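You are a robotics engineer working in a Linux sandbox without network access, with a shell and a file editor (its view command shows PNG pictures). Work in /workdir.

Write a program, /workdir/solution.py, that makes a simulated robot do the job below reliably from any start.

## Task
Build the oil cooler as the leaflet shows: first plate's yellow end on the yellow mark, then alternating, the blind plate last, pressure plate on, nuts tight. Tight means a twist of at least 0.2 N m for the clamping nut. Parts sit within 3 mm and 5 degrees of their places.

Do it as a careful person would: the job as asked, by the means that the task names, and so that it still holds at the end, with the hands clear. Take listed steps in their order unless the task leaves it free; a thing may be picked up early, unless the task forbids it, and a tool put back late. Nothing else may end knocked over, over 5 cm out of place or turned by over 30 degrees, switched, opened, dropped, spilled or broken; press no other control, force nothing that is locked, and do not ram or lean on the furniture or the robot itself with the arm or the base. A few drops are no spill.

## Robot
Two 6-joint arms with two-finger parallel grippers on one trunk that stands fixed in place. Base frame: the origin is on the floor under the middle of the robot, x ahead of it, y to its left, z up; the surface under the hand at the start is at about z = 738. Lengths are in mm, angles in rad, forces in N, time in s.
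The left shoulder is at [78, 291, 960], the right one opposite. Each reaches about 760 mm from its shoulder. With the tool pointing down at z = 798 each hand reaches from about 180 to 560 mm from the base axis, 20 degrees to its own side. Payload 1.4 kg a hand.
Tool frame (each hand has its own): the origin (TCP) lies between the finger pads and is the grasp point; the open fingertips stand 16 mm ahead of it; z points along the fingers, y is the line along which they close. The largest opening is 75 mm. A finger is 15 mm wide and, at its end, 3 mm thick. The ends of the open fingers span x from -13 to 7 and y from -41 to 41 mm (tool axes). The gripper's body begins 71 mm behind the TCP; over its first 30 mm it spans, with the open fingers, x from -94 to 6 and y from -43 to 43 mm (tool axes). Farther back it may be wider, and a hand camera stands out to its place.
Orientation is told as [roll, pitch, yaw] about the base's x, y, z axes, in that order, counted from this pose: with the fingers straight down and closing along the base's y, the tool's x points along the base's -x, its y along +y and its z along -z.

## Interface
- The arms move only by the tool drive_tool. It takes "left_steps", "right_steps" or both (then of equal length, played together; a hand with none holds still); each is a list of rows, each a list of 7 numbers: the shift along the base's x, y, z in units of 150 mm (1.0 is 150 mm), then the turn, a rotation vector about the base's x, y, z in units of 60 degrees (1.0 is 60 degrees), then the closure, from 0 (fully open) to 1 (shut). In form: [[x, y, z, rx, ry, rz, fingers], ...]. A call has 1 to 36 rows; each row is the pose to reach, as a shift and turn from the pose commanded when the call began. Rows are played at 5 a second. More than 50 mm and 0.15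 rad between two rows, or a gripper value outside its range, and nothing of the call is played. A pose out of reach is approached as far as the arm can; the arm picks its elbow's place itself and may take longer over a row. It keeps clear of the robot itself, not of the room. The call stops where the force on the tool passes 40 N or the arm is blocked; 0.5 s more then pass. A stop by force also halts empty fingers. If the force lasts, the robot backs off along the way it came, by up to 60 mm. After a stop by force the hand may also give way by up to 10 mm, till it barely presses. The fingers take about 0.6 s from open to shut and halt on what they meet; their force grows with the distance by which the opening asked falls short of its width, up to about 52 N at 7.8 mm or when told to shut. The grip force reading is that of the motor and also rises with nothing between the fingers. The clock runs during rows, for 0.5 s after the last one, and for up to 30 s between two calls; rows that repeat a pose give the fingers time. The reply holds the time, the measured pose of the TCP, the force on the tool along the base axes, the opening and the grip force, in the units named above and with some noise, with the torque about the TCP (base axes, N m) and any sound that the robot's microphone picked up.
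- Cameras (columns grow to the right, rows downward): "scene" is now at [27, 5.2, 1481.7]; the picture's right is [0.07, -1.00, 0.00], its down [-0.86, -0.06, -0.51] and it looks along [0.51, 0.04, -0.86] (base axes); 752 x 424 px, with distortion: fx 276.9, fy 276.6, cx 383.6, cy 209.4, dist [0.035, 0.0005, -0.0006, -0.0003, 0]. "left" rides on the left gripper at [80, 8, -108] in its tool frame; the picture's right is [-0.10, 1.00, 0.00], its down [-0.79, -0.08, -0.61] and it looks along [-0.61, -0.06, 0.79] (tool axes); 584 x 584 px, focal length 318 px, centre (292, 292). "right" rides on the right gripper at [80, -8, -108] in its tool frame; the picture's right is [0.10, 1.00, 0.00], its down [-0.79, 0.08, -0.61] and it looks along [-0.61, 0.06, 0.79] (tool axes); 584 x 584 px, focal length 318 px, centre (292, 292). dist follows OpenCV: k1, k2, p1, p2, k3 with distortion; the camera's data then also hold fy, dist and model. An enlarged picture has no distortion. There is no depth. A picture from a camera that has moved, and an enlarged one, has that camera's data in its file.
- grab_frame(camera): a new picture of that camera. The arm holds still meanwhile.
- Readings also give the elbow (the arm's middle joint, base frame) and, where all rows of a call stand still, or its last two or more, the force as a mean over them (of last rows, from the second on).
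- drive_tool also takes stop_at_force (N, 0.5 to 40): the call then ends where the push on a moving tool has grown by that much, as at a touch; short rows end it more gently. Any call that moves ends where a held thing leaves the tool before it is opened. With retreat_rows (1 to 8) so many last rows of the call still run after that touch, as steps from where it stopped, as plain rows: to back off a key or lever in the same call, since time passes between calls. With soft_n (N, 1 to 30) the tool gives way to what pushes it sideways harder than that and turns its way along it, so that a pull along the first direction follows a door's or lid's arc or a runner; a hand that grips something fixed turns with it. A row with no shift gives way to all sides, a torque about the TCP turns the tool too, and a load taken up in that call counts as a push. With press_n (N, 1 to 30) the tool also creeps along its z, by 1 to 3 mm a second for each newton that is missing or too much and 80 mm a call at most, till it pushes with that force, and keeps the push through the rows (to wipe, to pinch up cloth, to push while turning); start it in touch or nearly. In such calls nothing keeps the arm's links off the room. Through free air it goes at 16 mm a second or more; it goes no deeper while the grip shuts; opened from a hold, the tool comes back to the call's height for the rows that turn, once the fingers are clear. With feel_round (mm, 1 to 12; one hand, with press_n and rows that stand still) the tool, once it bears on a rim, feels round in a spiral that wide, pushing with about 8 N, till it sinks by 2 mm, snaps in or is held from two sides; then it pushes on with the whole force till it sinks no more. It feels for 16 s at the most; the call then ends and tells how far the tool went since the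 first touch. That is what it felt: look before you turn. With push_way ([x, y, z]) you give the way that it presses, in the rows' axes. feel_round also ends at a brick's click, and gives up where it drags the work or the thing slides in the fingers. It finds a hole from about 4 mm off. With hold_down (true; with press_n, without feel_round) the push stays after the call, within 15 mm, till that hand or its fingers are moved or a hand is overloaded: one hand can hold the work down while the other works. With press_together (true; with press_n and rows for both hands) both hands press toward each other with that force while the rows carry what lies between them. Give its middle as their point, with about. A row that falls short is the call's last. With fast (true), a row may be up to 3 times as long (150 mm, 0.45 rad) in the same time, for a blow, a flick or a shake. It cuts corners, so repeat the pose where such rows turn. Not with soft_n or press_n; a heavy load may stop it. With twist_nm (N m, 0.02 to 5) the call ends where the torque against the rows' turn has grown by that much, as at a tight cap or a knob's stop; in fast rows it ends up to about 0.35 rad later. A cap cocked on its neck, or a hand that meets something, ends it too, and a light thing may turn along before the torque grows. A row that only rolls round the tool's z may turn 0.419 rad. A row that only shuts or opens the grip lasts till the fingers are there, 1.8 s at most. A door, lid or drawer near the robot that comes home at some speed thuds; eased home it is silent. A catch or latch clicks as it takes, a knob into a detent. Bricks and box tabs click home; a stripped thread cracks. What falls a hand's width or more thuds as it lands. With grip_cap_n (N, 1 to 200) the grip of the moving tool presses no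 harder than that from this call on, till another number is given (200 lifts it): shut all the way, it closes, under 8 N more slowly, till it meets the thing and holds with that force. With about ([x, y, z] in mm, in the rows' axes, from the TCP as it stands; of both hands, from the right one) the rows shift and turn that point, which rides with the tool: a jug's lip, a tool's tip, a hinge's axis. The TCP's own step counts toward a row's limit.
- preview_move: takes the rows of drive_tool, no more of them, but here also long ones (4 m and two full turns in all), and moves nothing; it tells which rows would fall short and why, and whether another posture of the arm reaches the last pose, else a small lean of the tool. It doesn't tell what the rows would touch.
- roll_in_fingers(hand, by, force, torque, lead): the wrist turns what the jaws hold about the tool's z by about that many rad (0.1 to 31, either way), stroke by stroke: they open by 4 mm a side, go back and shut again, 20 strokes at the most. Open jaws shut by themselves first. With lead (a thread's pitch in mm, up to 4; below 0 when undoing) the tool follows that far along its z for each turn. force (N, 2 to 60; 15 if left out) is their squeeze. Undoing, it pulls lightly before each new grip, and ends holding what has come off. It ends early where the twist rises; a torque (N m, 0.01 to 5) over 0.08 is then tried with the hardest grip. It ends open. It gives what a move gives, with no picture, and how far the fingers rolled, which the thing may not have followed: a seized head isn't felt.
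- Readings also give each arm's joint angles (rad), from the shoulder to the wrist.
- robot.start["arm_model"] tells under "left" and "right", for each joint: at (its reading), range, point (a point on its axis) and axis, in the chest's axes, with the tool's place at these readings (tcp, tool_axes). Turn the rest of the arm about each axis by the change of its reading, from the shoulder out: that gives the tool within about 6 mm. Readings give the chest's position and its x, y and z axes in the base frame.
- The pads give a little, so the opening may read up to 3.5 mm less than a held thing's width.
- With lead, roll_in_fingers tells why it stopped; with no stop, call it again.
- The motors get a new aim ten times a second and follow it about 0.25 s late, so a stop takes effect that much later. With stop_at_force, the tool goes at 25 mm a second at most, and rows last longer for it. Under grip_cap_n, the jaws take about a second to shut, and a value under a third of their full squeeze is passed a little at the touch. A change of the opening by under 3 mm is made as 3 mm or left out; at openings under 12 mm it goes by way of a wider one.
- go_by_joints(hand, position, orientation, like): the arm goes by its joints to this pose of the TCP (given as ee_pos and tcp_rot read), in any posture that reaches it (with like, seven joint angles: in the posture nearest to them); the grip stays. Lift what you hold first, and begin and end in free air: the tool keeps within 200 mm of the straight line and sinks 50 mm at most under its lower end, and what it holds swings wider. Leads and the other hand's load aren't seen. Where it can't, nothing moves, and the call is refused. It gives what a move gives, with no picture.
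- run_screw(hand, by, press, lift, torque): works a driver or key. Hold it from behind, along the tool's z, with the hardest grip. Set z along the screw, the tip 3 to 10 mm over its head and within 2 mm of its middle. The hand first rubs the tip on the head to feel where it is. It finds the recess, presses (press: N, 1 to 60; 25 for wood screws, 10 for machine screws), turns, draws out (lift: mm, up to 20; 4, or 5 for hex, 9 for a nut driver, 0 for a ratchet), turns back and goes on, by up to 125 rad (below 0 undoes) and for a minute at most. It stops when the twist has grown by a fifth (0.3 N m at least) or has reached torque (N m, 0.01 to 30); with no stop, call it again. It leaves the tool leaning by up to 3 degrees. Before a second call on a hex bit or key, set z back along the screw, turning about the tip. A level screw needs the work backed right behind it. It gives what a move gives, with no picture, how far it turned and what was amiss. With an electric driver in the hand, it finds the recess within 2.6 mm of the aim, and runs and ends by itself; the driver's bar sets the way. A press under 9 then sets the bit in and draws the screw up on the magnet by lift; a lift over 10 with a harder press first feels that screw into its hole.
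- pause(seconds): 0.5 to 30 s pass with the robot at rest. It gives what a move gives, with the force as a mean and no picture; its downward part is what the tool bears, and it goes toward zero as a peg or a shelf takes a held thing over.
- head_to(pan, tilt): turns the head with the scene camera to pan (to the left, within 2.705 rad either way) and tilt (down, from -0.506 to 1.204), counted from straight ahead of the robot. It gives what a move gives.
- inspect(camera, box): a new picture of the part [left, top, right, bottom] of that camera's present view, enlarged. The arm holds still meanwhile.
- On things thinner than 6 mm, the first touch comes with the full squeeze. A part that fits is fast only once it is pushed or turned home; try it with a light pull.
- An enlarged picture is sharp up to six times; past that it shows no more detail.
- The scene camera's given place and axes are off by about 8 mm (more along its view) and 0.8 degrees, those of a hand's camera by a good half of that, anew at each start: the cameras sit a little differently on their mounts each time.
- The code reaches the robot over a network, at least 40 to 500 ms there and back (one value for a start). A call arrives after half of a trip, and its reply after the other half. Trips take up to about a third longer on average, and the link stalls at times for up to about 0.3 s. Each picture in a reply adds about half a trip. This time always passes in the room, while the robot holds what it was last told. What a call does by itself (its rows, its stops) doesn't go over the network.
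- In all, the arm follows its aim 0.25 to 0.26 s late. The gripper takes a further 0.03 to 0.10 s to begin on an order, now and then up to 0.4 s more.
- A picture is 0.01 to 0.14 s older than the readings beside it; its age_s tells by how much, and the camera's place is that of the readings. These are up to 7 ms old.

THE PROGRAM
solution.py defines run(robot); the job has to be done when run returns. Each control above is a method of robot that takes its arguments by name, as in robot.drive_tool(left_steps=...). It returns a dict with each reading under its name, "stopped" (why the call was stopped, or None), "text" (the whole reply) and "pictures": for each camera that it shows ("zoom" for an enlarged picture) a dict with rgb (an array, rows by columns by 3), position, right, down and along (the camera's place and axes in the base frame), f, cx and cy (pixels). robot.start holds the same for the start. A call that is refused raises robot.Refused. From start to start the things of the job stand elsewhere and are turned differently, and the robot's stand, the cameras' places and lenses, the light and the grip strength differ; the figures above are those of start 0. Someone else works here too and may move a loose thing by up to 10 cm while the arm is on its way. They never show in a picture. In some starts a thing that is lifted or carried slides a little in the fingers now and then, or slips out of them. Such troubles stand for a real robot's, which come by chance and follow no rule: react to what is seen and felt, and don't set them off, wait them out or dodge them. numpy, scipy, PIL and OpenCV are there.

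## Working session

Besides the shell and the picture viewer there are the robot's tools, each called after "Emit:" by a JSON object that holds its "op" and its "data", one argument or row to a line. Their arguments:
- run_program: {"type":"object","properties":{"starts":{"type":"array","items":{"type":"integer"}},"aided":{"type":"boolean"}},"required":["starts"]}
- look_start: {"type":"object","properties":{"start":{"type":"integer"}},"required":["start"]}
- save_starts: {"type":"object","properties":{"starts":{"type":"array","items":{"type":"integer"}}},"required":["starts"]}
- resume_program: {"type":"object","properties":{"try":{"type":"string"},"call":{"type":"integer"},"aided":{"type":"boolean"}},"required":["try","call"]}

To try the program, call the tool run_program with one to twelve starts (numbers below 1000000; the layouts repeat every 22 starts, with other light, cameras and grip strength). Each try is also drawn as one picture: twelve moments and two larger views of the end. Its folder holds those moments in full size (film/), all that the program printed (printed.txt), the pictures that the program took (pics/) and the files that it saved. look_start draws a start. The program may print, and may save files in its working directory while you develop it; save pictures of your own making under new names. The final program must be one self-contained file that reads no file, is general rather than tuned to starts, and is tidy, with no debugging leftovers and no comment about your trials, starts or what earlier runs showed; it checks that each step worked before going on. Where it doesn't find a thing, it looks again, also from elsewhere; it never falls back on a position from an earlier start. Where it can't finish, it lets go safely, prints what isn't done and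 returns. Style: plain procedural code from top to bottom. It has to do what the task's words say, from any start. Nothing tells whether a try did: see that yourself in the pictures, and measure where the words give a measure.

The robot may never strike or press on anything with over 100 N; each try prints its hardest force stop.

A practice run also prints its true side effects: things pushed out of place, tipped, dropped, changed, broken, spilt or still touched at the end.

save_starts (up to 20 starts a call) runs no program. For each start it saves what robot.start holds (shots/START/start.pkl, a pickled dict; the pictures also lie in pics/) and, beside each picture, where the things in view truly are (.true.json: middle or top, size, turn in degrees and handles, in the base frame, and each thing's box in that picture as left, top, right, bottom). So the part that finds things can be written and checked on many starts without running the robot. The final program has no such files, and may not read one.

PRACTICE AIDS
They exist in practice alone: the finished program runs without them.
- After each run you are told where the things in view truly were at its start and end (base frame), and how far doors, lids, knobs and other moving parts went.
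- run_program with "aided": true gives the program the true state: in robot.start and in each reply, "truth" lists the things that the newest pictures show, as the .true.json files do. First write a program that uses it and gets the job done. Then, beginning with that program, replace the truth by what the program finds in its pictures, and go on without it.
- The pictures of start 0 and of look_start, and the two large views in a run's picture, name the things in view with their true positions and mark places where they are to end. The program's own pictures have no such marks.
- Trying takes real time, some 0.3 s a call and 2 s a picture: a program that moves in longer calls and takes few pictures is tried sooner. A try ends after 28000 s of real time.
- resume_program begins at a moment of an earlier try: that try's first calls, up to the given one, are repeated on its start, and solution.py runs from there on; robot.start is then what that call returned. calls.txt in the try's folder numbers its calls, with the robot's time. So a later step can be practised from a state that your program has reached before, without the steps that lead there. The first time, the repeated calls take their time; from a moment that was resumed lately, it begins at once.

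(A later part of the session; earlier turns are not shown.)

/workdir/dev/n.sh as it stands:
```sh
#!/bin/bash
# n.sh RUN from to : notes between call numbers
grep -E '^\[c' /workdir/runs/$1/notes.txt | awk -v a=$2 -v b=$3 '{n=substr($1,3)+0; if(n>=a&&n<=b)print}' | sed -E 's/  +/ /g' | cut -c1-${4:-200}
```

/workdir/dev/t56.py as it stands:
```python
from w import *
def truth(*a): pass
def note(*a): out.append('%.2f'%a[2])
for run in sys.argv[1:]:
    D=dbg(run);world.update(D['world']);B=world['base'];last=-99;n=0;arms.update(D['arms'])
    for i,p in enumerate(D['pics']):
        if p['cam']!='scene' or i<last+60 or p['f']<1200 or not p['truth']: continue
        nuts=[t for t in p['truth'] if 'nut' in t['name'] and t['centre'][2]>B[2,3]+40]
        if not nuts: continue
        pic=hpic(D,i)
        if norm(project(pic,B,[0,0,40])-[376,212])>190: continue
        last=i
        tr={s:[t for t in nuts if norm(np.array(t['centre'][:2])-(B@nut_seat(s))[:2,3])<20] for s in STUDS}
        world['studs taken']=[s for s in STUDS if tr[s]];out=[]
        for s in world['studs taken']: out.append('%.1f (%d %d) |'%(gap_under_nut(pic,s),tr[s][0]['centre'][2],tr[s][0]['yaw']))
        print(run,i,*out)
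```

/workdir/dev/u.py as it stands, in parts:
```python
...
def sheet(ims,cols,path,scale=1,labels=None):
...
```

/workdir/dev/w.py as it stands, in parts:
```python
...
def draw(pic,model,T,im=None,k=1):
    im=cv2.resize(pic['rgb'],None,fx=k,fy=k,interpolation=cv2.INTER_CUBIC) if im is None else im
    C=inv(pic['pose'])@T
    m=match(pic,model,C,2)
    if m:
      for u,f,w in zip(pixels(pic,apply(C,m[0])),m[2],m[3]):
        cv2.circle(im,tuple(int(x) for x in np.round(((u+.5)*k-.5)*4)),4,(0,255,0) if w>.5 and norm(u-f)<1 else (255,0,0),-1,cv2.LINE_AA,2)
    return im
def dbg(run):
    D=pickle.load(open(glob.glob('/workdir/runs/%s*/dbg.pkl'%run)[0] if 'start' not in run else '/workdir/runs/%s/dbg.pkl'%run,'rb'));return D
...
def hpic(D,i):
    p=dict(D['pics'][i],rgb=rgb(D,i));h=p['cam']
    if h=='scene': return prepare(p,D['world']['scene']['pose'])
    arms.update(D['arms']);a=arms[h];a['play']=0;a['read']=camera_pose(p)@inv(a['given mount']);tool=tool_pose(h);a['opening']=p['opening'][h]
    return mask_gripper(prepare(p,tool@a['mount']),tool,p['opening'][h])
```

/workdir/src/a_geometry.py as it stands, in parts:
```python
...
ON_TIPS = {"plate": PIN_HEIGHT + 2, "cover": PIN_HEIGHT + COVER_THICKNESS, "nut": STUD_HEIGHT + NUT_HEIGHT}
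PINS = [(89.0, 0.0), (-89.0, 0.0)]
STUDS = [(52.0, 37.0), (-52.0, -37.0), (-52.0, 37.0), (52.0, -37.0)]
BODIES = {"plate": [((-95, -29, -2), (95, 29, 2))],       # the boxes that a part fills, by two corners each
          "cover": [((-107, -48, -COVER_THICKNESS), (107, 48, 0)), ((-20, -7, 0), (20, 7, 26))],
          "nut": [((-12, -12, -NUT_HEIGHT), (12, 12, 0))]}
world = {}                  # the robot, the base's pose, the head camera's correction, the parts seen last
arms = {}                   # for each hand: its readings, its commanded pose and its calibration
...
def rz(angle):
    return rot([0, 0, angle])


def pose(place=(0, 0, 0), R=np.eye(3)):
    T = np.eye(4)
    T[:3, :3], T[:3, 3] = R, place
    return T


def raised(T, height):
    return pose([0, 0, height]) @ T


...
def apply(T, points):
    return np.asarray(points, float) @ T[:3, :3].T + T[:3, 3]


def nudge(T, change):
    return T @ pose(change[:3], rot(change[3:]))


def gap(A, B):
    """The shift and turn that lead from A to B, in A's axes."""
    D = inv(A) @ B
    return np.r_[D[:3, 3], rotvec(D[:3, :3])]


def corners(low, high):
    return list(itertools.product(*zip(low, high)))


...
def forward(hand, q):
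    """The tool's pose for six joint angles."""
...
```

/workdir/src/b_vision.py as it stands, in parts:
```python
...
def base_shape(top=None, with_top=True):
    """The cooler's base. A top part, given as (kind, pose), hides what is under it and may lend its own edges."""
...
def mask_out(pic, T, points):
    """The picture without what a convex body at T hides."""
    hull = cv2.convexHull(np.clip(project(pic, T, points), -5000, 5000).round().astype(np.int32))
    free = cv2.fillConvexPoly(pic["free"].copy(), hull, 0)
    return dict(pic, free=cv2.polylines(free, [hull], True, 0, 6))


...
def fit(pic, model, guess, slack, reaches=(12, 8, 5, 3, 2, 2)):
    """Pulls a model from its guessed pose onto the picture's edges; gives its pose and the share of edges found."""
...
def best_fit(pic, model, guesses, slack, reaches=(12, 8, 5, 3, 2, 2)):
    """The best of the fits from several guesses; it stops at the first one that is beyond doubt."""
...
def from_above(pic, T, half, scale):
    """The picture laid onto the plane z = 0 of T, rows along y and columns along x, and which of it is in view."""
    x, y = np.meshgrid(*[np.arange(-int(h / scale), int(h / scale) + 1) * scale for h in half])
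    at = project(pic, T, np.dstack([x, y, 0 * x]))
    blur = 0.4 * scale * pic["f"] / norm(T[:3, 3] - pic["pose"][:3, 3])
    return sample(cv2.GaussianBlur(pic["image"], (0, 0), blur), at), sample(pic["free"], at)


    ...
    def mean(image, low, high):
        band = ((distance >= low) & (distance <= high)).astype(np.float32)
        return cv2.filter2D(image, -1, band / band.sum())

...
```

```bash
cd /workdir/dev && sed -i 's/^def truth.*/import w; w.truth=lambda *a:0/; s/^def note.*/w.note=lambda *a: out.append("%.2f"%a[2])/' t56.py && python t56.py 029_start5 029_start7 029_start12 029_start9; cat > names.py <<'EOF'
import ast,builtins,symtable,re
src=open('/workdir/solution.py').read();top=symtable.symtable(src,'s','exec');G={s.get_name() for s in top.get_symbols() if s.is_assigned() or s.is_imported() or s.is_namespace()}
def walk(t):
    for s in t.get_symbols():
        if s.is_global() and s.get_name() not in G and not hasattr(builtins,s.get_name()): print('undefined',s.get_name(),'in',t.get_name())
        if t is not top and s.is_local() and not s.is_referenced() and not s.get_name().startswith(('_','.')) and len(re.findall(r'\b'+s.get_name()+r'\b',src))<2: print('unused local',s.get_name(),t.get_name())
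    for c in t.get_children(): walk(c)
walk(top)
for g in G:
    if len(re.findall(r'\b'+g+r'\b',src))<2: print('unused',g)
for i,l in enumerate(src.split('\n')):
    if len(l)>120 and 'development only' not in src: print('long',i+1)
EOF
python names.py
```

```text
029_start5 234 0.92 0.99 0.8 (852 44) | 0.92 0.93 0.8 (851 55) | 0.92 0.97 -0.5 (851 127) |
029_start5 295 0.96 0.98 -1.1 (850 -170) | 0.96 0.93 -0.2 (850 134) | 0.96 0.99 -1.2 (850 -96) | 0.96 0.96 -0.3 (850 -176) |
029_start5 355 0.98 0.98 -1.2 (850 -173) | 0.98 0.93 -0.2 (850 131) | 0.98 0.99 -1.3 (850 -96) | 0.98 0.95 -0.2 (850 -175) |
029_start7 209 0.90 0.97 -0.0 (836 43) | 0.90 0.92 0.6 (836 -169) |
029_start7 270 0.91 0.96 0.0 (836 43) | 0.91 0.92 0.6 (836 -169) |
029_start7 333 0.91 0.98 -0.0 (836 43) | 0.91 0.90 0.6 (836 -169) |
029_start7 406 0.94 0.97 -0.3 (836 43) | 0.94 0.91 0.7 (836 -169) | 0.94 0.96 -0.3 (836 16) |
029_start7 466 0.92 0.97 -0.3 (836 43) | 0.92 0.91 0.7 (836 -169) | 0.92 0.96 -0.4 (836 16) |
029_start12 257 0.91 0.96 0.2 (842 -72) |
029_start12 326 0.95 0.97 0.1 (842 -72) | 0.95 0.92 1.5 (843 -50) |
029_start12 393 0.93 0.97 -0.1 (842 -72) | 0.93 0.91 1.5 (843 -50) | 0.93 1.00 6.4 (849 -69) |
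029_start12 453 0.96 0.97 -0.2 (842 -72) | 0.96 0.92 1.5 (843 -50) | 0.96 0.99 6.2 (849 -69) |
029_start12 513 0.95 0.97 -0.1 (842 -72) | 0.95 0.94 1.4 (843 -50) | 0.95 1.00 6.4 (849 -69) |
029_start12 573 0.96 0.97 -0.2 (842 -72) | 0.96 0.92 1.5 (843 -50) | 0.96 0.97 1.0 (844 -169) |
029_start12 633 0.94 0.97 -0.2 (842 -72) | 0.94 0.93 1.5 (843 -50) | 0.94 0.97 1.1 (844 -169) |
029_start9 200 0.94 0.98 -0.6 (845 21) | 0.94 0.96 0.4 (846 130) | 0.94 0.97 0.1 (846 -58) |
```

Emit:
{"op": "run_program", "data": {
  "starts": [6,12,5,11],
  "aided": true
}}

```text
start 6: the program ran to its end; ended at 1697 s after 1158 calls; force stops 0; side effects: none; picture: runs/032_start6/film.png
truly, at the start (base frame, mm): channel plate middle [356.0, 295.0, 756.0], turned -87.0 degrees; channel plate middle [444.0, 300.0, 756.0], turned -87.0 degrees; channel plate middle [532.0, 304.0, 756.0], turned -87.0 degrees; channel plate middle [620.0, 309.0, 756.0], turned -87.0 degrees; channel plate middle [388.0, -201.0, 756.0], turned -82.0 degrees; channel plate middle [475.0, -189.0, 756.0], turned -82.0 degrees; channel plate middle [562.0, -178.0, 756.0], turned -82.0 degrees; channel plate middle [649.0, -166.0, 756.0], turned -82.0 degrees; blind plate middle [647.0, 70.0, 756.0], turned -96.0 degrees; pressure plate middle [381.0, 42.0, 757.0], turned -86.0 degrees; clamping nut middle [409.0, 437.0, 748.0], turned -80.0 degrees; clamping nut middle [525.0, 436.0, 748.0], turned -77.0 degrees; clamping nut middle [491.0, -353.0, 748.0], turned -70.0 degrees; clamping nut middle [631.0, -357.0, 748.0], turned -163.0 degrees; plate rest middle [519.0, -183.0, 747.0], turned -82.0 degrees; plate rest middle [488.0, 302.0, 747.0], turned -87.0 degrees
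truly, at the end (base frame, mm): channel plate middle [531.0, 46.0, 802.0], turned -88.0 degrees; channel plate middle [531.0, 46.0, 798.0], turned 92.0 degrees; channel plate middle [532.0, 46.0, 794.0], turned -89.0 degrees; channel plate middle [533.0, 44.0, 818.0], turned -88.0 degrees; channel plate middle [532.0, 45.0, 814.0], turned 92.0 degrees; channel plate middle [532.0, 46.0, 806.0], turned 92.0 degrees; channel plate middle [532.0, 46.0, 810.0], turned -88.0 degrees; pressure plate middle [531.0, 45.0, 845.0], turned -88.0 degrees; clamping nut middle [496.0, -8.0, 844.0], turned 178.0 degrees; clamping nut middle [493.0, 96.0, 844.0], turned -161.0 degrees; clamping nut middle [570.0, -5.0, 844.0], turned -61.0 degrees; clamping nut middle [567.0, 99.0, 844.0], turned -157.0 degrees; retaining cap middle [397.0, -584.0, 748.0], turned -88.0 degrees; distance tube middle [493.0, -551.0, 823.0], turned -88.0 degrees; drive shaft middle [491.0, -493.0, 827.0], turned -88.0 degrees; filter candle middle [467.0, -634.0, 812.0], turned -88.0 degrees

start 12: the program ran to its end; ended at 2272 s after 1196 calls; force stops 0; side effects: none; picture: runs/032_start12/film.png
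truly, at the start (base frame, mm): channel plate middle [351.0, 294.0, 754.0], turned -86.0 degrees; channel plate middle [439.0, 300.0, 754.0], turned -86.0 degrees; channel plate middle [527.0, 306.0, 754.0], turned -86.0 degrees; channel plate middle [615.0, 312.0, 754.0], turned -86.0 degrees; channel plate middle [390.0, -173.0, 754.0], turned -94.0 degrees; channel plate middle [478.0, -180.0, 754.0], turned -94.0 degrees; channel plate middle [566.0, -187.0, 754.0], turned -94.0 degrees; channel plate middle [653.0, -193.0, 754.0], turned -94.0 degrees; blind plate middle [644.0, 65.0, 754.0], turned -82.0 degrees; pressure plate middle [377.0, 53.0, 755.0], turned -91.0 degrees; clamping nut middle [445.0, 446.0, 746.0], turned 69.0 degrees; clamping nut middle [546.0, 462.0, 746.0], turned -102.0 degrees; clamping nut middle [412.0, -314.0, 746.0], turned 178.0 degrees; clamping nut middle [682.0, -325.0, 746.0], turned -97.0 degrees; distance tube middle [481.0, -414.0, 820.0], turned -88.0 degrees; drive shaft middle [483.0, -472.0, 824.0], turned -88.0 degrees
truly, at the end (base frame, mm): channel plate middle [524.0, 68.0, 800.0], turned -88.0 degrees; channel plate middle [525.0, 67.0, 796.0], turned 92.0 degrees; channel plate middle [525.0, 68.0, 792.0], turned -88.0 degrees; channel plate middle [525.0, 67.0, 815.0], turned -88.0 degrees; channel plate middle [525.0, 68.0, 804.0], turned 92.0 degrees; channel plate middle [526.0, 66.0, 808.0], turned -88.0 degrees; channel plate middle [525.0, 67.0, 811.0], turned 92.0 degrees; pressure plate middle [525.0, 66.0, 842.0], turned -88.0 degrees; clamping nut middle [487.0, 118.0, 841.0], turned -11.0 degrees; clamping nut middle [563.0, 16.0, 841.0], turned 171.0 degrees; clamping nut middle [489.0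, 14.0, 841.0], turned 173.0 degrees; clamping nut middle [561.0, 120.0, 841.0], turned -104.0 degrees; retaining cap middle [389.0, -562.0, 745.0], turned -88.0 degrees; filter candle middle [459.0, -612.0, 809.0], turned -88.0 degrees; distance tube middle [485.0, -530.0, 820.0], turned -88.0 degrees; drive shaft middle [483.0, -472.0, 824.0], turned -88.0 degrees
Looking again: the nut is not where it was.

start 5: the program ran to its end; ended at 1872 s after 1025 calls; force stops 0; side effects: none; picture: runs/032_start5/film.png
truly, at the start (base frame, mm): channel plate middle [375.0, 261.0, 762.0], turned -90.0 degrees; channel plate middle [463.0, 261.0, 762.0], turned -90.0 degrees; channel plate middle [551.0, 261.0, 762.0], turned -90.0 degrees; channel plate middle [639.0, 261.0, 762.0], turned -90.0 degrees; channel plate middle [393.0, -241.0, 762.0], turned -84.0 degrees; channel plate middle [481.0, -231.0, 762.0], turned -84.0 degrees; channel plate middle [568.0, -222.0, 762.0], turned -84.0 degrees; channel plate middle [656.0, -212.0, 762.0], turned -84.0 degrees; blind plate middle [657.0, 43.0, 762.0], turned -92.0 degrees; pressure plate middle [410.0, -1.0, 763.0], turned -84.0 degrees; clamping nut middle [425.0, 398.0, 754.0], turned -89.0 degrees; clamping nut middle [535.0, 411.0, 754.0], turned -70.0 degrees; clamping nut middle [453.0, -398.0, 754.0], turned 126.0 degrees; clamping nut middle [566.0, -414.0, 754.0], turned -78.0 degrees; plate rest middle [525.0, -226.0, 753.0], turned -84.0 degrees; plate rest middle [507.0, 261.0, 753.0], turned -90.0 degrees
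truly, at the end (base frame, mm): channel plate middle [535.0, 15.0, 808.0], turned -86.0 degrees; channel plate middle [535.0, 16.0, 804.0], turned 94.0 degrees; channel plate middle [535.0, 16.0, 800.0], turned -86.0 degrees; channel plate middle [534.0, 16.0, 824.0], turned -86.0 degrees; channel plate middle [535.0, 15.0, 820.0], turned 94.0 degrees; channel plate middle [535.0, 16.0, 812.0], turned 94.0 degrees; channel plate middle [535.0, 16.0, 816.0], turned -86.0 degrees; pressure plate middle [534.0, 15.0, 851.0], turned -86.0 degrees; clamping nut middle [568.0, 70.0, 850.0], turned -170.0 degrees; clamping nut middle [494.0, 65.0, 850.0], turned -168.0 degrees; clamping nut middle [574.0, -34.0, 850.0], turned 138.0 degrees; clamping nut middle [500.0, -38.0, 850.0], turned -104.0 degrees; retaining cap middle [420.0, -618.0, 754.0], turned -86.0 degrees; distance tube middle [508.0, -466.0, 829.0], turned -86.0 degrees; drive shaft middle [512.0, -524.0, 833.0], turned -86.0 degrees; distance tube middle [515.0, -582.0, 829.0], turned -86.0 degrees

start 11: the program ran to its end; ended at 1747 s after 958 calls; force stops 0; side effects: none; picture: runs/032_start11/film.png
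truly, at the start (base frame, mm): channel plate middle [367.0, 207.0, 762.0], turned -89.0 degrees; channel plate middle [455.0, 209.0, 762.0], turned -89.0 degrees; channel plate middle [543.0, 210.0, 762.0], turned -89.0 degrees; channel plate middle [631.0, 212.0, 762.0], turned -89.0 degrees; channel plate middle [350.0, -260.0, 762.0], turned -85.0 degrees; channel plate middle [438.0, -252.0, 762.0], turned -85.0 degrees; channel plate middle [525.0, -244.0, 762.0], turned -85.0 degrees; channel plate middle [613.0, -236.0, 762.0], turned -85.0 degrees; blind plate middle [626.0, -9.0, 762.0], turned -94.0 degrees; pressure plate middle [371.0, -30.0, 763.0], turned -87.0 degrees; clamping nut middle [443.0, 350.0, 754.0], turned -2.0 degrees; clamping nut middle [584.0, 371.0, 754.0], turned -75.0 degrees; clamping nut middle [389.0, -396.0, 754.0], turned -75.0 degrees; plate rest middle [482.0, -248.0, 753.0], turned -85.0 degrees; distance tube middle [453.0, -491.0, 828.0], turned -90.0 degrees; scrap tray middle [552.0, 583.0, 761.0], turned -90.0 degrees
truly, at the end (base frame, mm): channel plate middle [513.0, -11.0, 808.0], turned -90.0 degrees; channel plate middle [512.0, -12.0, 820.0], turned 90.0 degrees; channel plate middle [512.0, -12.0, 816.0], turned -90.0 degrees; channel plate middle [512.0, -11.0, 812.0], turned 90.0 degrees; channel plate middle [512.0, -11.0, 804.0], turned 90.0 degrees; channel plate middle [512.0, -12.0, 800.0], turned -90.0 degrees; channel plate middle [511.0, -13.0, 824.0], turned -90.0 degrees; pressure plate middle [512.0, -13.0, 850.0], turned -90.0 degrees; clamping nut middle [475.0, 40.0, 849.0], turned -99.0 degrees; clamping nut middle [549.0, 40.0, 849.0], turned -124.0 degrees; clamping nut middle [475.0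, -64.0, 849.0], turned -114.0 degrees; clamping nut middle [549.0, -64.0, 849.0], turned -50.0 degrees; distance tube middle [453.0, -491.0, 828.0], turned -90.0 degrees; drive shaft middle [453.0, -549.0, 832.0], turned -90.0 degrees; retaining cap middle [356.0, -636.0, 753.0], turned -90.0 degrees; distance tube middle [453.0, -607.0, 828.0], turned -90.0 degrees
```

```bash
cd /workdir/dev && cat > m.py <<'EOF'
# margins of runs
import re,glob,sys,numpy as np
def arr(s): return np.array(s.split(),float)
for d in sorted(sum([glob.glob('/workdir/runs/%s*'%r) for r in sys.argv[1:]],[])):
    try: N=open(d+'/notes.txt').read()
    except: continue
    def low(pat,n=2):
        v=sorted((float(m[1]),int(m[0])) for m in re.findall(r' p(\d+) \d+s\] '+pat,N));return ' '.join('%.2f(p%d)'%x for x in v[:n])
    print('==',d[14:],re.findall(r'\[c.*END.*',N),'hovers',N.count('] hover'),'nut at',N.count('] nut at'),'plans',N.count('] PLAN'),'downs',N.count('] down'),'lying',N.count('] lying'),'gaps',N.count('] GAP'),'sounds',N.count('SOUND'))
    print('   base',low(r'base \[.*\] ([\d.]+)',3),'| lying',low(r'lying \w+ \[.*\] ([\d.]+)'),'| held',low(r'held \w+ \[.*\] ([\d.]+)'),'| seated',low(r'SEATED\? \[.*\] ([\d.]+)',1),'| view',low(r'view \w+ ([\d.]+)',1),'| fingers',low(r'fingers \w+ \[.*\] ([\d.]+)',1))
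    B=np.array([arr(m) for m in re.findall(r'\] base \[(.*)\]',N)]);S=np.array([arr(m) for m in re.findall(r'SEATED\? \[(.*?)\]',N)])
    P=[(float(a),arr(b)) for a,b in re.findall(r'on pins ([\d.]+) \[(.*)\]',N)]
    if len(S): print('   base off',np.abs(B).max(0).round(1),'seat off',np.abs(S).max(0).round(1),'on pins moved',[round(a,1) for a,b in P])
    for l in re.findall(r'\[c.*(?:TROUBLE|Error)[^(]*',N): print('   ',l[:150])
EOF
python m.py 032
```

```text
== 032_start11 ['[c958 p188 1778s] END 1746.30'] hovers 10 nut at 8 plans 16 downs 16 lying 48 gaps 12 sounds 0
   base 0.75(p55) 0.75(p115) 0.78(p47) | lying 0.80(p105) 0.85(p90) | held 0.76(p108) 0.77(p68) | seated 0.82(p69) | view 0.81(p21) | fingers 0.91(p5)
   base off [7.  2.4 3.3 0.8 0.6 1. ] seat off [1.1 0.8 1.  0.5 0.3 0.3] on pins moved [0.2, 0.2, 0.1, 0.2, 0.1, 1.1, 0.2, 0.2, 0.2, 0.7]
== 032_start12 ['[c1196 p281 2393s] END 2270.90'] hovers 10 nut at 9 plans 21 downs 22 lying 63 gaps 12 sounds 0
   base 0.65(p266) 0.72(p168) 0.73(p79) | lying 0.76(p178) 0.79(p144) | held 0.73(p165) 0.74(p67) | seated 0.78(p86) | view 0.77(p6) | fingers 0.93(p13)
   base off [7.6 3.9 3.5 0.8 0.5 1.4] seat off [1.1 0.9 0.4 0.4 0.5 0.3] on pins moved [0.4, 0.3, 0.3, 0.1, 0.2, 0.3, 0.4, 1.3, 0.3, 0.6]
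    [c748 p202 1305s] TROUBLE the nut is not where it was 
== 032_start5 ['[c1025 p190 1886s] END 1871.80'] hovers 10 nut at 8 plans 17 downs 17 lying 49 gaps 12 sounds 0
   base 0.71(p148) 0.71(p150) 0.72(p168) | lying 0.77(p81) 0.79(p65) | held 0.63(p59) 0.70(p82) | seated 0.78(p61) | view 0.80(p9) | fingers 0.89(p13)
   base off [2.4 3.5 1.8 1.2 1.  0.3] seat off [1.5 1.  0.6 0.3 0.5 0.2] on pins moved [0.2, 0.4, 3.2, 0.1, 0.3, 0.2, 0.3, 0.1, 0.2, 0.5]
== 032_start6 ['[c1158 p214 1768s] END 1696.80'] hovers 11 nut at 11 plans 17 downs 19 lying 59 gaps 12 sounds 0
   base 0.74(p157) 0.78(p162) 0.78(p185) | lying 0.83(p139) 0.84(p57) | held 0.75(p142) 0.76(p81) | seated 0.82(p143) | view 0.84(p21) | fingers 0.91(p15)
   base off [6.6 9.2 3.  1.1 0.9 1.3] seat off [0.9 0.9 0.6 0.7 0.3 0.4] on pins moved [0.1, 0.5, 0.2, 0.2, 1.9, 1.1, 0.1, 0.2, 0.5, 0.3, 0.2]
```

```bash
cd /workdir/dev && ./n.sh 032_start12 735 760 220 | cut -c1-260; grep -E 'hover|on pins|nut at|down' ../runs/032_start6/notes.txt | sed -E 's/  +/ /g' | cut -c1-120 | tail -48
```

```text
[c738 p198 1292s] stroke 47.78 [0.06] 55.30
[c742 p199 1297s] base [-0. 0.2 -0.1 0.35 0.07 -0.03] 0.95
[c742 p199 1297s] GAP [ 0.04 -0. 0.03] 0.93 (((563.00, 16.00, 842.00), -93.00, 0))
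[c742 p199 1297s] CHECKPOINT 13
[c742 p199 1297s] PLAN nut [-52. 37. 60.] [ 425.01 -320.44 751.78 0.1 -0.55 125.73] right [ 2.6 2.6 2.78 180. 22. 45. ] 
[c744 p200 1301s] base [ 0.61 0.53 -0.94 -0.02 0.33 0.02] 0.97
[c746 p201 1303s] base [-0.17 1.02 -0.44 -0.11 0.15 -0.07] 0.95
[c748 p202 1305s] lying nut False 0.60
[c748 p202 1305s] TROUBLE the nut is not where it was (((524.00, 68.00, 800.00), -88.00, 0), ((525.00, 67.00, 796.00), 92.00, 0), ((525.00, 68.00, 792.00), -88.00, 0), ((525.00, 67.00, 816.00), -88.00, 0), ((525.00, 68.0
[c756 p206 1327s] sighting [579.88 7.41 830.46] [579.03 7.46 846.07 -0.03 0.23 0. ] 0.93
[c757 p207 1328s] sighting [503.68 109.81 830.46] [503.21 109.91 846.08 -0.01 0.13 0. ] 0.97
[c758 p208 1332s] sighting [573. 126.59 734.46] [ 569.69 125.79 752.48 0.05 41.31 -154.05] 0.48
[c759 p209 1336s] sighting [660. 8.59 734.46] [656.65 7.76 752.36 7.31 47.77 179.22] 0.45
[c760 p210 1339s] sighting [ 434. -411.41 734.46] [ 434.22 -411.33 749.89 0.08 0.04 -0. ] 0.92
[c112 p52 179s] hover [0.44 0.17 0.09] 16.29 -3.00 0
[c114 p53 182s] on pins 0.52 [ 0.28 0.29 2.58 -0.07 0.21 0.01]
[c131 p59 197s] down [0.17 0.05 0.31] 72.44
[c139 p61 209s] hover [0.7 0.77 0.18] 16.55 -3.00 0
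[c141 p62 212s] on pins 0.18 [ 0.4 0.5 -2.26 -0.01 -0.11 0.05]
[c162 p68 233s] down [0.67 0.51 0.17] 30.32
[c173 p70 250s] hover [0.61 0.28 0.12] 11.46 -8.00 0
[c175 p71 252s] on pins 0.19 [-3.03 -1.43 0.38 0.24 0.24 0.08]
[c197 p77 268s] down [1. 3.28 0.26] 26.37
[c201 p78 270s] down [0.69 0.08 0.19] 24.99
[c210 p80 283s] hover [0.79 0.59 0.13] 14.01 -8.00 0
[c212 p81 286s] on pins 1.94 [ 2.3 -1.97 15.29 -1.24 -0.3 -0.1 ]
[c220 p82 296s] hover [0.73 0.71 0.1 ] 13.86 -8.00 0
[c222 p83 298s] on pins 1.05 [-0.41 1.22 0.02 -0.08 0.26 -0.02]
[c243 p89 316s] down [0.29 0.18 0.24] 15.50
[c252 p91 332s] hover [0.44 0.67 0.16] 11.50 -8.00 0
[c254 p92 335s] on pins 0.06 [ 0.14 -1.74 -3.39 -0.29 -0.2 -0.01]
[c270 p95 349s] down [0.56 0.67 0.17] 8.13
[c297 p102 372s] down [1.1 0.81 0.09] 49.35
[c305 p104 382s] hover [0.77 0.44 0.23] 17.58 -3.00 0
[c307 p105 385s] on pins 0.17 [ 0.03 -0.52 1.19 0.17 -0.31 0.07]
[c324 p109 399s] down [3.14 0.92 0.39] -0.63
[c339 p112 407s] down [2.66 1.43 0.4 ] 9.49
[c362 p119 431s] down [0.57 1.31 0.24] 30.59
[c369 p121 446s] hover [0.41 1.49 0.12] 11.53 -8.00 0
[c371 p122 451s] on pins 0.47 [-1.23 -0.63 -2.06 0.24 0.18 0.02]
[c384 p125 469s] down [2.49 1.24 0.22] 7.11
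[c408 p131 504s] down [0.7 0.82 0.13] 49.68
[c414 p133 517s] hover [0.7 2.4 0.25] 15.32 -2.00 0
[c416 p134 520s] on pins 0.34 [ 0.89 0.46 -3.84 -0.5 0.06 0. ]
[c433 p139 538s] down [1.4 0.73 0.1 ] 200.88
[c442 p141 552s] hover [0.5 0.53 0.21] 27.90 0.00 0
[c444 p142 555s] on pins 0.22 [-0.15 -0.68 -0.02 -0.16 -0.05 -0.05]
[c459 p147 573s] down [0.4 1.2 0.39] 55.64
[c465 p150 583s] nut at [-1.88 -2.6 16.93] (((495.00, 94.00, 875.00), -108.00, 1))
[c470 p152 588s] nut at [ 0.05 -0.71 -6.76] (((493.00, 96.00, 852.00), -108.00, 0))
[c542 p159 728s] down [0.55 0.84 0.1 ] 204.95
[c548 p162 739s] nut at [ 3.3 0.98 15.3 ] (((569.00, -3.00, 873.00), -25.00, 0))
[c554 p164 746s] nut at [ 0.39 -0.57 -4.79] (((570.00, -6.00, 853.00), -24.00, 1))
[c691 p172 977s] down [1.52 0.96 0.27] 221.00
[c697 p175 986s] nut at [-0.58 -4.26 8.22] (((499.00, -7.00, 867.00), -125.00, 1))
[c705 p177 993s] nut at [ 0.53 1.75 -1.77] (((496.00, -8.00, 854.00), -126.00, 2))
[c717 p179 1003s] nut at [-1.12 -0.19 -5.22] (((496.00, -8.00, 852.00), -126.00, 0))
[c801 p187 1141s] down [1.9 1.18 0.36] 91.97
[c807 p190 1148s] nut at [ 4.43 3.44 12.99] (((562.00, 101.00, 871.00), -118.00, 1))
[c816 p192 1155s] nut at [-0.89 -4.18 -1.29] (((570.00, 96.00, 858.00), -119.00, 2))
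[c828 p194 1165s] nut at [ 5.18 0.03 -1.56] (((565.00, 101.00, 858.00), -119.00, 2))
[c840 p196 1175s] nut at [ 0.61 -0.6 -6.35] (((567.00, 98.00, 852.00), -119.00, 0))
```

```bash
cd /workdir/dev && cat > t57.py <<'EOF'
from w import *
D=dbg(sys.argv[1]);a,b=map(int,sys.argv[2:4]);arms.update(D['arms'])
for t in D['trace']:
    if t['tag']=='follow' and a<=t['call']<=b:
        h=t['hand'];print(t['call'],h,t['n'],'goal',forward(h,t['q'])[:3,3].round(1),'miss',(forward(h,t['end'])-forward(h,t['q']))[:3,3].round(1),'asked',((t['q']-t['start'])*1000).round(0),'over',((t['end']-t['q'])*1000).round(0),'way',t['way'].round(1))
EOF
python t57.py 032_start6 802 842 | sed -E 's/  +/ /g'; ./n.sh 032_start6 790 842 110
```

```text
803 right 3 goal [ 612.5 -372.1 783.6] miss [-0.1 0.5 -0.7] asked [ -0. -43. -9. 52. 0. -0.] over [ 0. 3. -5. 7. -4. -2.] way [ 0. -1. -1. 1. 0. 0.]
805 right 19 goal [567.9 74.7 893.6] miss [-3.2 2.5 1.2] asked [ 757. 240. -903. 633. -19. 2.] over [ 7. -12. 19. -7. 4. 3.] way [ 0.3 1. 1. -1. -1. -1. ]
808 right 1 goal [568.4 73.1 885.8] miss [-3. 2.6 -4.1] asked [ -8. -2. 37. -33. 2. 2.] over [ 6. -10. 36. -25. -1. 3.] way [-1. -1. 1. -1. 0. 0.]
809 right 1 goal [568.4 73.1 885.8] miss [-1.9 -0.6 -2.9] asked [ -6. 10. -36. 25. 1. -3.] over [ 1. -9. 26. -11. -1. 2.] way [-1. 1. -1. 1. 0. 0.]
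810 right 1 goal [568.4 73.1 885.8] miss [-1.1 -0.4 0.8] asked [ -1. 9. -26. 11. 1. -2.] over [ 1. -5. 5. 2. 0. 1.] way [ 0. 1. -1. 1. 0. 0.]
811 right 1 goal [568.4 73.1 885.8] miss [-0.4 0.8 1.6] asked [-1. 5. -5. -2. -0. -1.] over [ 1. -4. 2. -1. -3. -0.] way [ 0. 1. -1. -1. 0. 0.]
812 right 1 goal [568.4 73.1 885.8] miss [-0.3 0.1 -2.6] asked [-1. 4. -2. 1. 3. 0.] over [ 1. -6. 23. -18. 1. 1.] way [ 0. 1. -1. 0. 1. 0.]
813 right 1 goal [568.4 73.1 885.8] miss [-0.5 0.3 -0.3] asked [ -1. 6. -23. 18. -1. -1.] over [ 1. 8. -17. 13. -1. 0.] way [ 0. 1. -1. 1. 0. 0.]
814 right 4 goal [568.4 73.2 872.8] miss [0.7 1.4 8.3] asked [ -1. -14. 80. -70. 1. -0.] over [ 1. -4. -21. 15. -2. 1.] way [ 0. -1. 1. -1. 0. 0.]
817 right 1 goal [569.3 74.7 890.3] miss [2. 1.2 1.6] asked [ 0. 7. -50. 43. 0. 0.] over [ 0. 8. -17. 1. 1. -2.] way [ 0. 1. -1. 1. 0. 0.]
818 right 1 goal [565.1 75.6 886.3] miss [0.7 1.4 1.8] asked [ 6. 9. -10. 30. 1. -1.] over [ 1. 18. -41. 23. 1. 1.] way [ 1. 1. -1. 1. 0. 0.]
819 right 1 goal [565.1 75.6 886.3] miss [-0.2 0.3 -3.1] asked [ -1. -18. 41. -23. -1. -1.] over [ 1. 13. -17. 10. 0. 1.] way [-1. -1. 1. -1. 0. 0.]
820 right 1 goal [565.1 75.6 886.3] miss [-0.3 0.1 -2.4] asked [ -1. -13. 17. -10. -0. -1.] over [ 1. 13. -18. 12. 1. 1.] way [ 0. -1. 1. -1. 0. 0.]
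821 right 1 goal [565.1 75.6 886.3] miss [-0.4 0.1 -2.4] asked [ -1. -13. 18. -12. -1. -1.] over [ 1. 11. -15. 10. 1. 1.] way [ 0. -1. 1. -1. 0. 0.]
822 right 1 goal [565.1 75.6 886.3] miss [-0.8 0.2 -1.3] asked [ -1. -11. 15. -10. -1. -1.] over [ 1. 1. 2. 0. -1. 1.] way [ 0. -1. 1. -1. 0. 0.]
823 right 1 goal [565.1 75.6 886.3] miss [-0.6 0.7 -0.3] asked [-1. -1. -2. -0. 1. -1.] over [ 1. -0. 2. -1. -3. -1.] way [ 0. -1. -1. 0. 0. 0.]
824 right 1 goal [565.1 75.6 886.3] miss [ 1. 0.7 -0.2] asked [-1. 0. -2. 1. 3. 1.] over [ 1. -5. 14. -17. 3. 2.] way [ 0. 0. -1. 0. 1. 0.]
825 right 1 goal [565.1 75.6 886.3] miss [ 0. 0.8 -4.6] asked [ -1. 5. -14. 17. -3. -2.] over [ 1. -1. 21. -21. -1. 1.] way [ 0. 1. -1. 1. -1. 0.]
826 right 4 goal [565.3 75.7 873.3] miss [1.1 2.8 8.8] asked [ -1. -7. 47. -39. 1. -1.] over [ 3. -6. -15. 4. 1. 2.] way [ 0. -1. 1. -1. 0. 0.]
829 right 1 goal [566.5 78.7 891.2] miss [2.1 1.3 6.3] asked [ 0. 10. -57. 47. 0. 0.] over [ -0. -10. 4. -12. 1. -2.] way [ 0. 1. -1. 1. 0. 0.]
830 right 1 goal [566.3 73.5 887.3] miss [-2.3 0.4 1.4] asked [-6. -1. 28. 3. -0. -3.] over [ 3. -2. -4. 12. 1. 3.] way [-1. -1. 1. 1. 0. 0.]
831 right 1 goal [566.3 73.5 887.3] miss [-1.3 -0.2 -2.5] asked [ -3. 2. 4. -12. -1. -3.] over [1. 1. 6. 0. 0. 3.] way [-1. 1. 1. -1. 0. 0.]
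832 right 1 goal [566.3 73.5 887.3] miss [2.1 2.2 9.2] asked [-1. -1. -6. -0. -0. -3.] over [ 1. 6. -42. 20. 0. 2.] way [ 0. 0. -1. 0. 0. 0.]
833 right 1 goal [566.3 73.5 887.3] miss [1.6 1.8 8.9] asked [ -1. -6. 42. -20. -0. -2.] over [ 1. 3. -34. 18. 1. 3.] way [ 0. -1. 1. -1. 0. 0.]
834 right 1 goal [566.3 73.5 887.3] miss [1.5 1.9 8.8] asked [ -1. -3. 34. -18. -1. -3.] over [ 1. 0. -28. 13. -0. 1.] way [ 0. -1. 1. -1. 0. 0.]
835 right 1 goal [566.3 73.5 887.3] miss [ 0.3 1.4 -2. ] asked [ -1. -0. 28. -13. 0. -1.] over [ 1. 1. 9. -13. -2. 3.] way [ 0. 0. 1. -1. 0. 0.]
836 right 1 goal [566.3 73.5 887.3] miss [1.1 1.6 7.4] asked [-1. -1. -9. 13. 2. -3.] over [ 1. 3. -30. 16. -1. 2.] way [ 0. 0. -1. 1. 0. 0.]
837 right 1 goal [566.3 73.5 887.3] miss [ 0.4 0.9 -0.5] asked [ -1. -3. 30. -16. 1. -2.] over [ 1. -5. 14. -15. 0. 4.] way [ 0. -1. 1. -1. 0. 0.]
838 right 4 goal [566.6 73.6 874.3] miss [0.5 3.4 1.2] asked [ -1. -2. 50. -43. -1. -5.] over [ 1. 7. -15. 0. -11. -1.] way [-1. -1. 1. -1. 0. -1.]
842 right 4 goal [568.4 74.8 901.3] miss [ 2.4 -1.6 0.4] asked [ -0. 23. -138. 115. -0. -0.] over [ -4. -12. 27. -24. -1. -3.] way [ 0. 1. -1. 1. 0. 0.]
[c790 p184 1134s] base [-2.59 -6.35 1.22 0. -0.27 -0.53] 0.91
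[c792 p185 1135s] base [-3.19 -7.57 0.83 -0.34 -0.56 -0.81] 0.78
[c794 p186 1138s] lying nut [ 2.34 2.73 -6.56 -0.17 0.44 0. ] 0.97
[c796 p187 1139s] lying nut [-0.5 0.13 0.6 -0.27 0.21 -0. ] 0.96
[c801 p187 1141s] down [1.9 1.18 0.36] 91.97
[c802 p187 1142s] shut 24.80 26.00
[c804 p188 1143s] held nut [ 0.22 -0.43 -0.34 -0.32 -0.05 0.09] 1.00 24.80
[c806 p189 1148s] held nut [ 0.37 -0.05 -0.11 -0.07 0. 0.01] 1.00 24.80
[c807 p190 1148s] base [-4.58 -7.9 1.06 -0.35 -0.4 -1.31] 0.78
[c807 p190 1148s] nut at [ 4.43 3.44 12.99] (((562.00, 101.00, 871.00), -118.00, 1))
[c815 p191 1154s] held nut [-0.41 0.09 0.09 -0.44 -0.84 0.09] 1.00 24.80
[c816 p192 1155s] base [-2.75 -5.3 1.45 -0.8 -0.28 -0.83] 0.86
[c816 p192 1155s] nut at [-0.89 -4.18 -1.29] (((570.00, 96.00, 858.00), -119.00, 2))
[c827 p193 1164s] held nut [ 0.31 -0.04 -0.08 -0.08 0.04 -0.04] 1.00 24.80
[c828 p194 1165s] base [-4.66 -7.04 2.23 -1.09 -0.21 -0.96] 0.80
[c828 p194 1165s] nut at [ 5.18 0.03 -1.56] (((565.00, 101.00, 858.00), -119.00, 2))
[c839 p195 1174s] held nut [0.01 0. 0.01 0.14 1.36 0. ] 1.00 24.80
[c840 p196 1175s] base [-1.57 -7.31 0.93 -0.39 -0.7 0. ] 0.91
[c840 p196 1175s] nut at [ 0.61 -0.6 -6.35] (((567.00, 98.00, 852.00), -119.00, 0))
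```

```bash
cd /workdir/dev && cat > t58.py <<'EOF'
from w import *
rng=np.random.default_rng(0);ims=[]
S=(8,8,6,.015,.015,.03)
def getpic(D,i):
    tr=D['trace'];t=tr[i];pic=hpic(D,t['pic']);pic['pose']=t['cam'];world['studs taken']=t['taken']
    h=[u for u in tr[:i] if u['tag']=='held' and u['pic']==t['pic']-1 and u['kind']=='nut']
    if h: pic=mask_out(pic,h[-1]['T'],corners(*BODIES['nut'][0]))
    return pic
if __name__=='__main__':
  for run in sys.argv[1:]:
    D=dbg(run);world.update(D['world']);tr=D['trace']
    for i,t in enumerate(tr):
        if t['tag']!='base' or t['q']>.85: continue
        pic=getpic(D,i);model=base_shape(t['top'],False);best=t['T'],t['q']
        for k in range(30):
            best=max(best,fit(pic,model,nudge(best[0],rng.normal(size=6)*[1.5,1.5,1,.006,.006,.015]),S,(6,4,3,2,2)),key=lambda r:r[1])
        P=[(*s,60) for s in STUDS+PINS];d=norm(apply(best[0],P)-apply(t['T'],P),axis=1).max()
        if d>1: print(run,t['pic'],t['top'] and t['top'][0],len(t['taken']),'%.2f -> %.2f'%(t['q'],best[1]),round(d,1),gap(t['T'],best[0])*[1,1,1,57,57,57],flush=True);ims+=[draw(pic,model,t['T']),draw(pic,model,best[0])]
  if ims: sheet(ims[:4],2,'a.png' if '6' in sys.argv[1] else 'b.png',1.0)
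EOF
(python t58.py 032_start6 032_start11 > /tmp/a.txt &  python t58.py 032_start5 032_start12 > /tmp/b.txt; wait); cat /tmp/a.txt /tmp/b.txt
```

```text
032_start6 185 cover 3 0.78 -> 0.81 4.0 [ 0.56 -1.64 -1.36 -0.47 -1.03  0.93]
032_start6 194 cover 3 0.80 -> 0.89 4.8 [ 1.54 -1.23 -2.01  0.08 -1.32  0.74]
032_start12 218 cover 2 0.77 -> 0.85 1.8 [-0.79 -0.98  0.14 -1.66  0.26 -0.17]
032_start12 256 cover 3 0.74 -> 0.78 2.2 [ 0.26  1.42  1.24  0.56 -0.14  0.54]
032_start12 262 cover 3 0.73 -> 0.73 1.8 [-0.27 -0.73 -0.45  0.    0.23 -0.55]
```

View /workdir/dev/a.png

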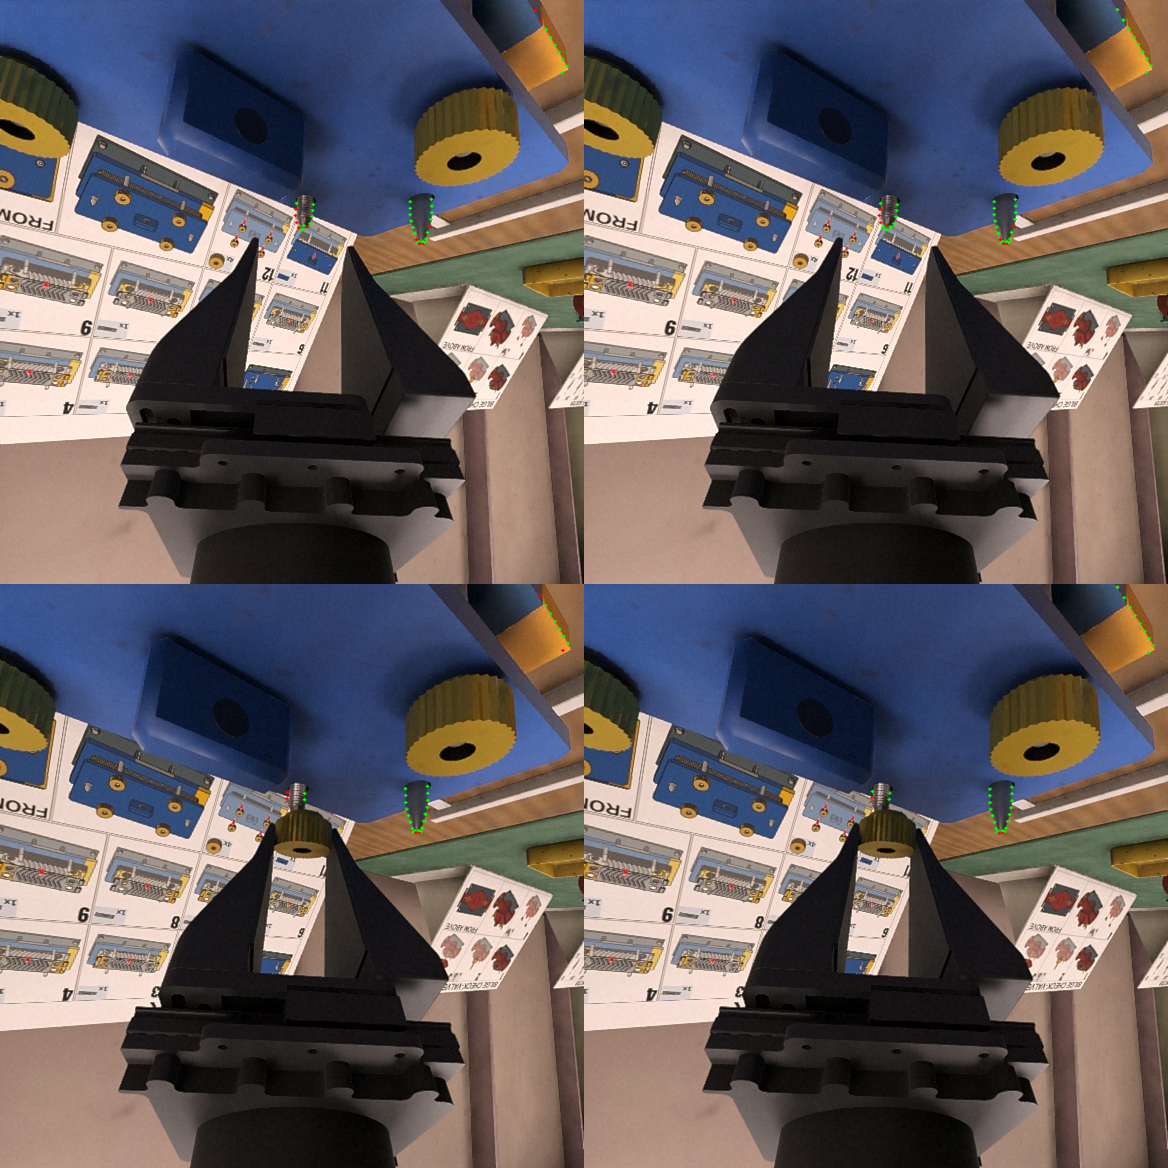

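```bash
cd /workdir/dev && cat > t59.py <<'EOF'
from t58 import *
AX=2*np.vstack([np.zeros(3),np.eye(3),-np.eye(3)])
for run in sys.argv[1:]:
    D=dbg(run);world.update(D['world']);tr=D['trace']
    i=[i for i,t in enumerate(tr) if t['tag']=='seated' and t['kind']=='cover'][-1];seat=tr[i-1]['top'][1];off=gap(tr[i-1]['T']@seat,tr[i]['T'])
    top=('cover',raised(nudge(seat,off*[1,1,0,0,0,1]),-.7));print(run,off*[1,1,1,57,57,57])
    for i,t in enumerate(tr):
        if t['tag']!='base' or tr[i-1]['tag']!='held' or tr[i-1]['kind']!='nut': continue
        N=tr[i-1]['T'][:3,3];stud=[*STUDS[len(t['taken'])],ON_TIPS['nut']];a=apply(inv(t['T']),N)-stud
        if a[2]>-3: continue
        pic=getpic(D,i);model=base_shape(top);o=[]
        for k in range(5):
            T,_=fit(pic,model,nudge(t['T'],rng.normal(size=6)*[1,1,1,.005,.005,.01]),S,(8,6,4,3,2,2))
            T,q=best_fit(pic,model,[T@pose(s) for s in AX],S,(6,4,3,2,2));o.append([*apply(inv(T),N)-stud,q])
        print('  ',t['pic'],a.round(1),'%.2f'%t['q'],'with top',np.mean(o,0),np.ptp(o,axis=0))
EOF
(python t59.py 032_start6 032_start11 > /tmp/a.txt &  python t59.py 032_start5 032_start12 > /tmp/b.txt; wait); cat /tmp/a.txt /tmp/b.txt
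```

```text
032_start6 [-0.61 -0.32 -0.51 -0.04  0.28  0.02]
   152 [ 0.1 -0.7 -6.9] 0.89 with top [-0.17 -0.   -5.67  0.91] [0.01 0.01 0.01 0.  ]
   164 [ 0.4 -0.6 -4.8] 0.79 with top [ 0.29 -0.47 -3.8   0.72] [0.   0.   0.01 0.  ]
   179 [-1.1 -0.2 -5.3] 0.91 with top [ 0.1  -0.63 -5.88  0.86] [0.03 0.   0.01 0.01]
   196 [ 0.6 -0.6 -6.3] 0.91 with top [ 3.   -2.16 -7.61  0.71] [0.93 0.28 0.19 0.02]
032_start11 [ 1.06  0.29 -1.03  0.02 -0.2   0.11]
   138 [-0.4 -0.8 -6.9] 0.95 with top [-0.22 -0.5  -6.26  0.87] [0.02 0.03 0.04 0.01]
   150 [ 0.4 -0.5 -6.4] 0.82 with top [ 0.31 -0.4  -6.18  0.78] [0.01 0.   0.   0.  ]
   162 [ 0.3 -0.5 -6.7] 0.94 with top [ 0.77 -0.58 -6.37  0.94] [0.01 0.01 0.01 0.  ]
   174 [-1.2 -1.6 -7.6] 0.81 with top [-1.31 -0.94 -6.47  0.71] [0.01 0.   0.02 0.  ]
032_start5 [-0.57  0.12 -0.46 -0.01  0.33  0.04]
   138 [-0.7 -1.6 -7.4] 0.94 with top [-0.98 -1.24 -7.1   0.85] [0.01 0.01 0.01 0.01]
   150 [ 0.8 -1.1 -6.6] 0.71 with top [ 1.08 -1.06 -5.81  0.68] [1.09 0.04 0.27 0.16]
   162 [ 0.2 -0.5 -7. ] 0.89 with top [ 0.24 -0.44 -5.9   0.86] [0.01 0.01 0.01 0.  ]
   175 [-1.8 -2.3 -7. ] 0.73 with top [-2.97 -1.63 -5.32  0.82] [0.02 0.01 0.01 0.01]
032_start12 [-0.62 -0.14 -0.32  0.03  0.47 -0.03]
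   183 [-0.4 -1.4 -7.3] 0.96 with top [-0.41 -0.82 -6.24  0.92] [0.02 0.01 0.01 0.  ]
   195 [-0.9 -1.1 -6.6] 0.88 with top [-0.78 -1.16 -6.28  0.9 ] [0.01 0.   0.   0.  ]
   220 [ 0.3 -1.2 -7.5] 0.76 with top [ 0.42 -1.18 -7.42  0.83] [0.   0.01 0.01 0.  ]
   266 [-0.9 -2.  -4.4] 0.65 with top [-0.41 -0.75 -4.23  0.71] [0.02 0.13 0.08 0.02]
```

```bash
cd /workdir/dev && cat > t60.py <<'EOF'
from w import *
D=dbg('032_start6');print([(i,int(p['f'])) for i,p in enumerate(D['pics'][:32]) if p['cam']=='scene'])
EOF
python t60.py; ls ../runs | head -20; ls ../runs/001*/pics | head -30
```

```text
[(0, 350), (1, 569), (2, 1622), (23, 854), (24, 854), (25, 864), (26, 1896), (27, 1778), (28, 1696), (29, 1606), (30, 1663), (31, 1783)]
002_start1
003_start1
004_start3
005_start3
006_start25
006_start3
006_start47
007_start1
007_start9
008_start0
008_start1
008_start11
008_start13
008_start14
008_start15
008_start16
008_start19
008_start2
008_start4
008_start5ls: cannot access '../runs/001*/pics': No such file or directory
```

```bash
cd /workdir/dev && cat > t60.py <<'EOF'
from w import *
D=dbg('032_start6');world.update(D['world']);ims=[]
from PIL import Image
for i in (10,9):
    pic=hpic(D,i);top,_=from_above(pic,pose([850,45,world['table']],rz(-np.pi/2)),(260,150),.4);ims.append(np.uint8(top[::-1]))
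pic=hpic(D,23);top,_=from_above(pic,pose([850,45,world['table']],rz(-np.pi/2)),(260,150),.4)
Image.fromarray(ims[0]).save('a.png')
EOF
python t60.py
```

```text
(no output)
```

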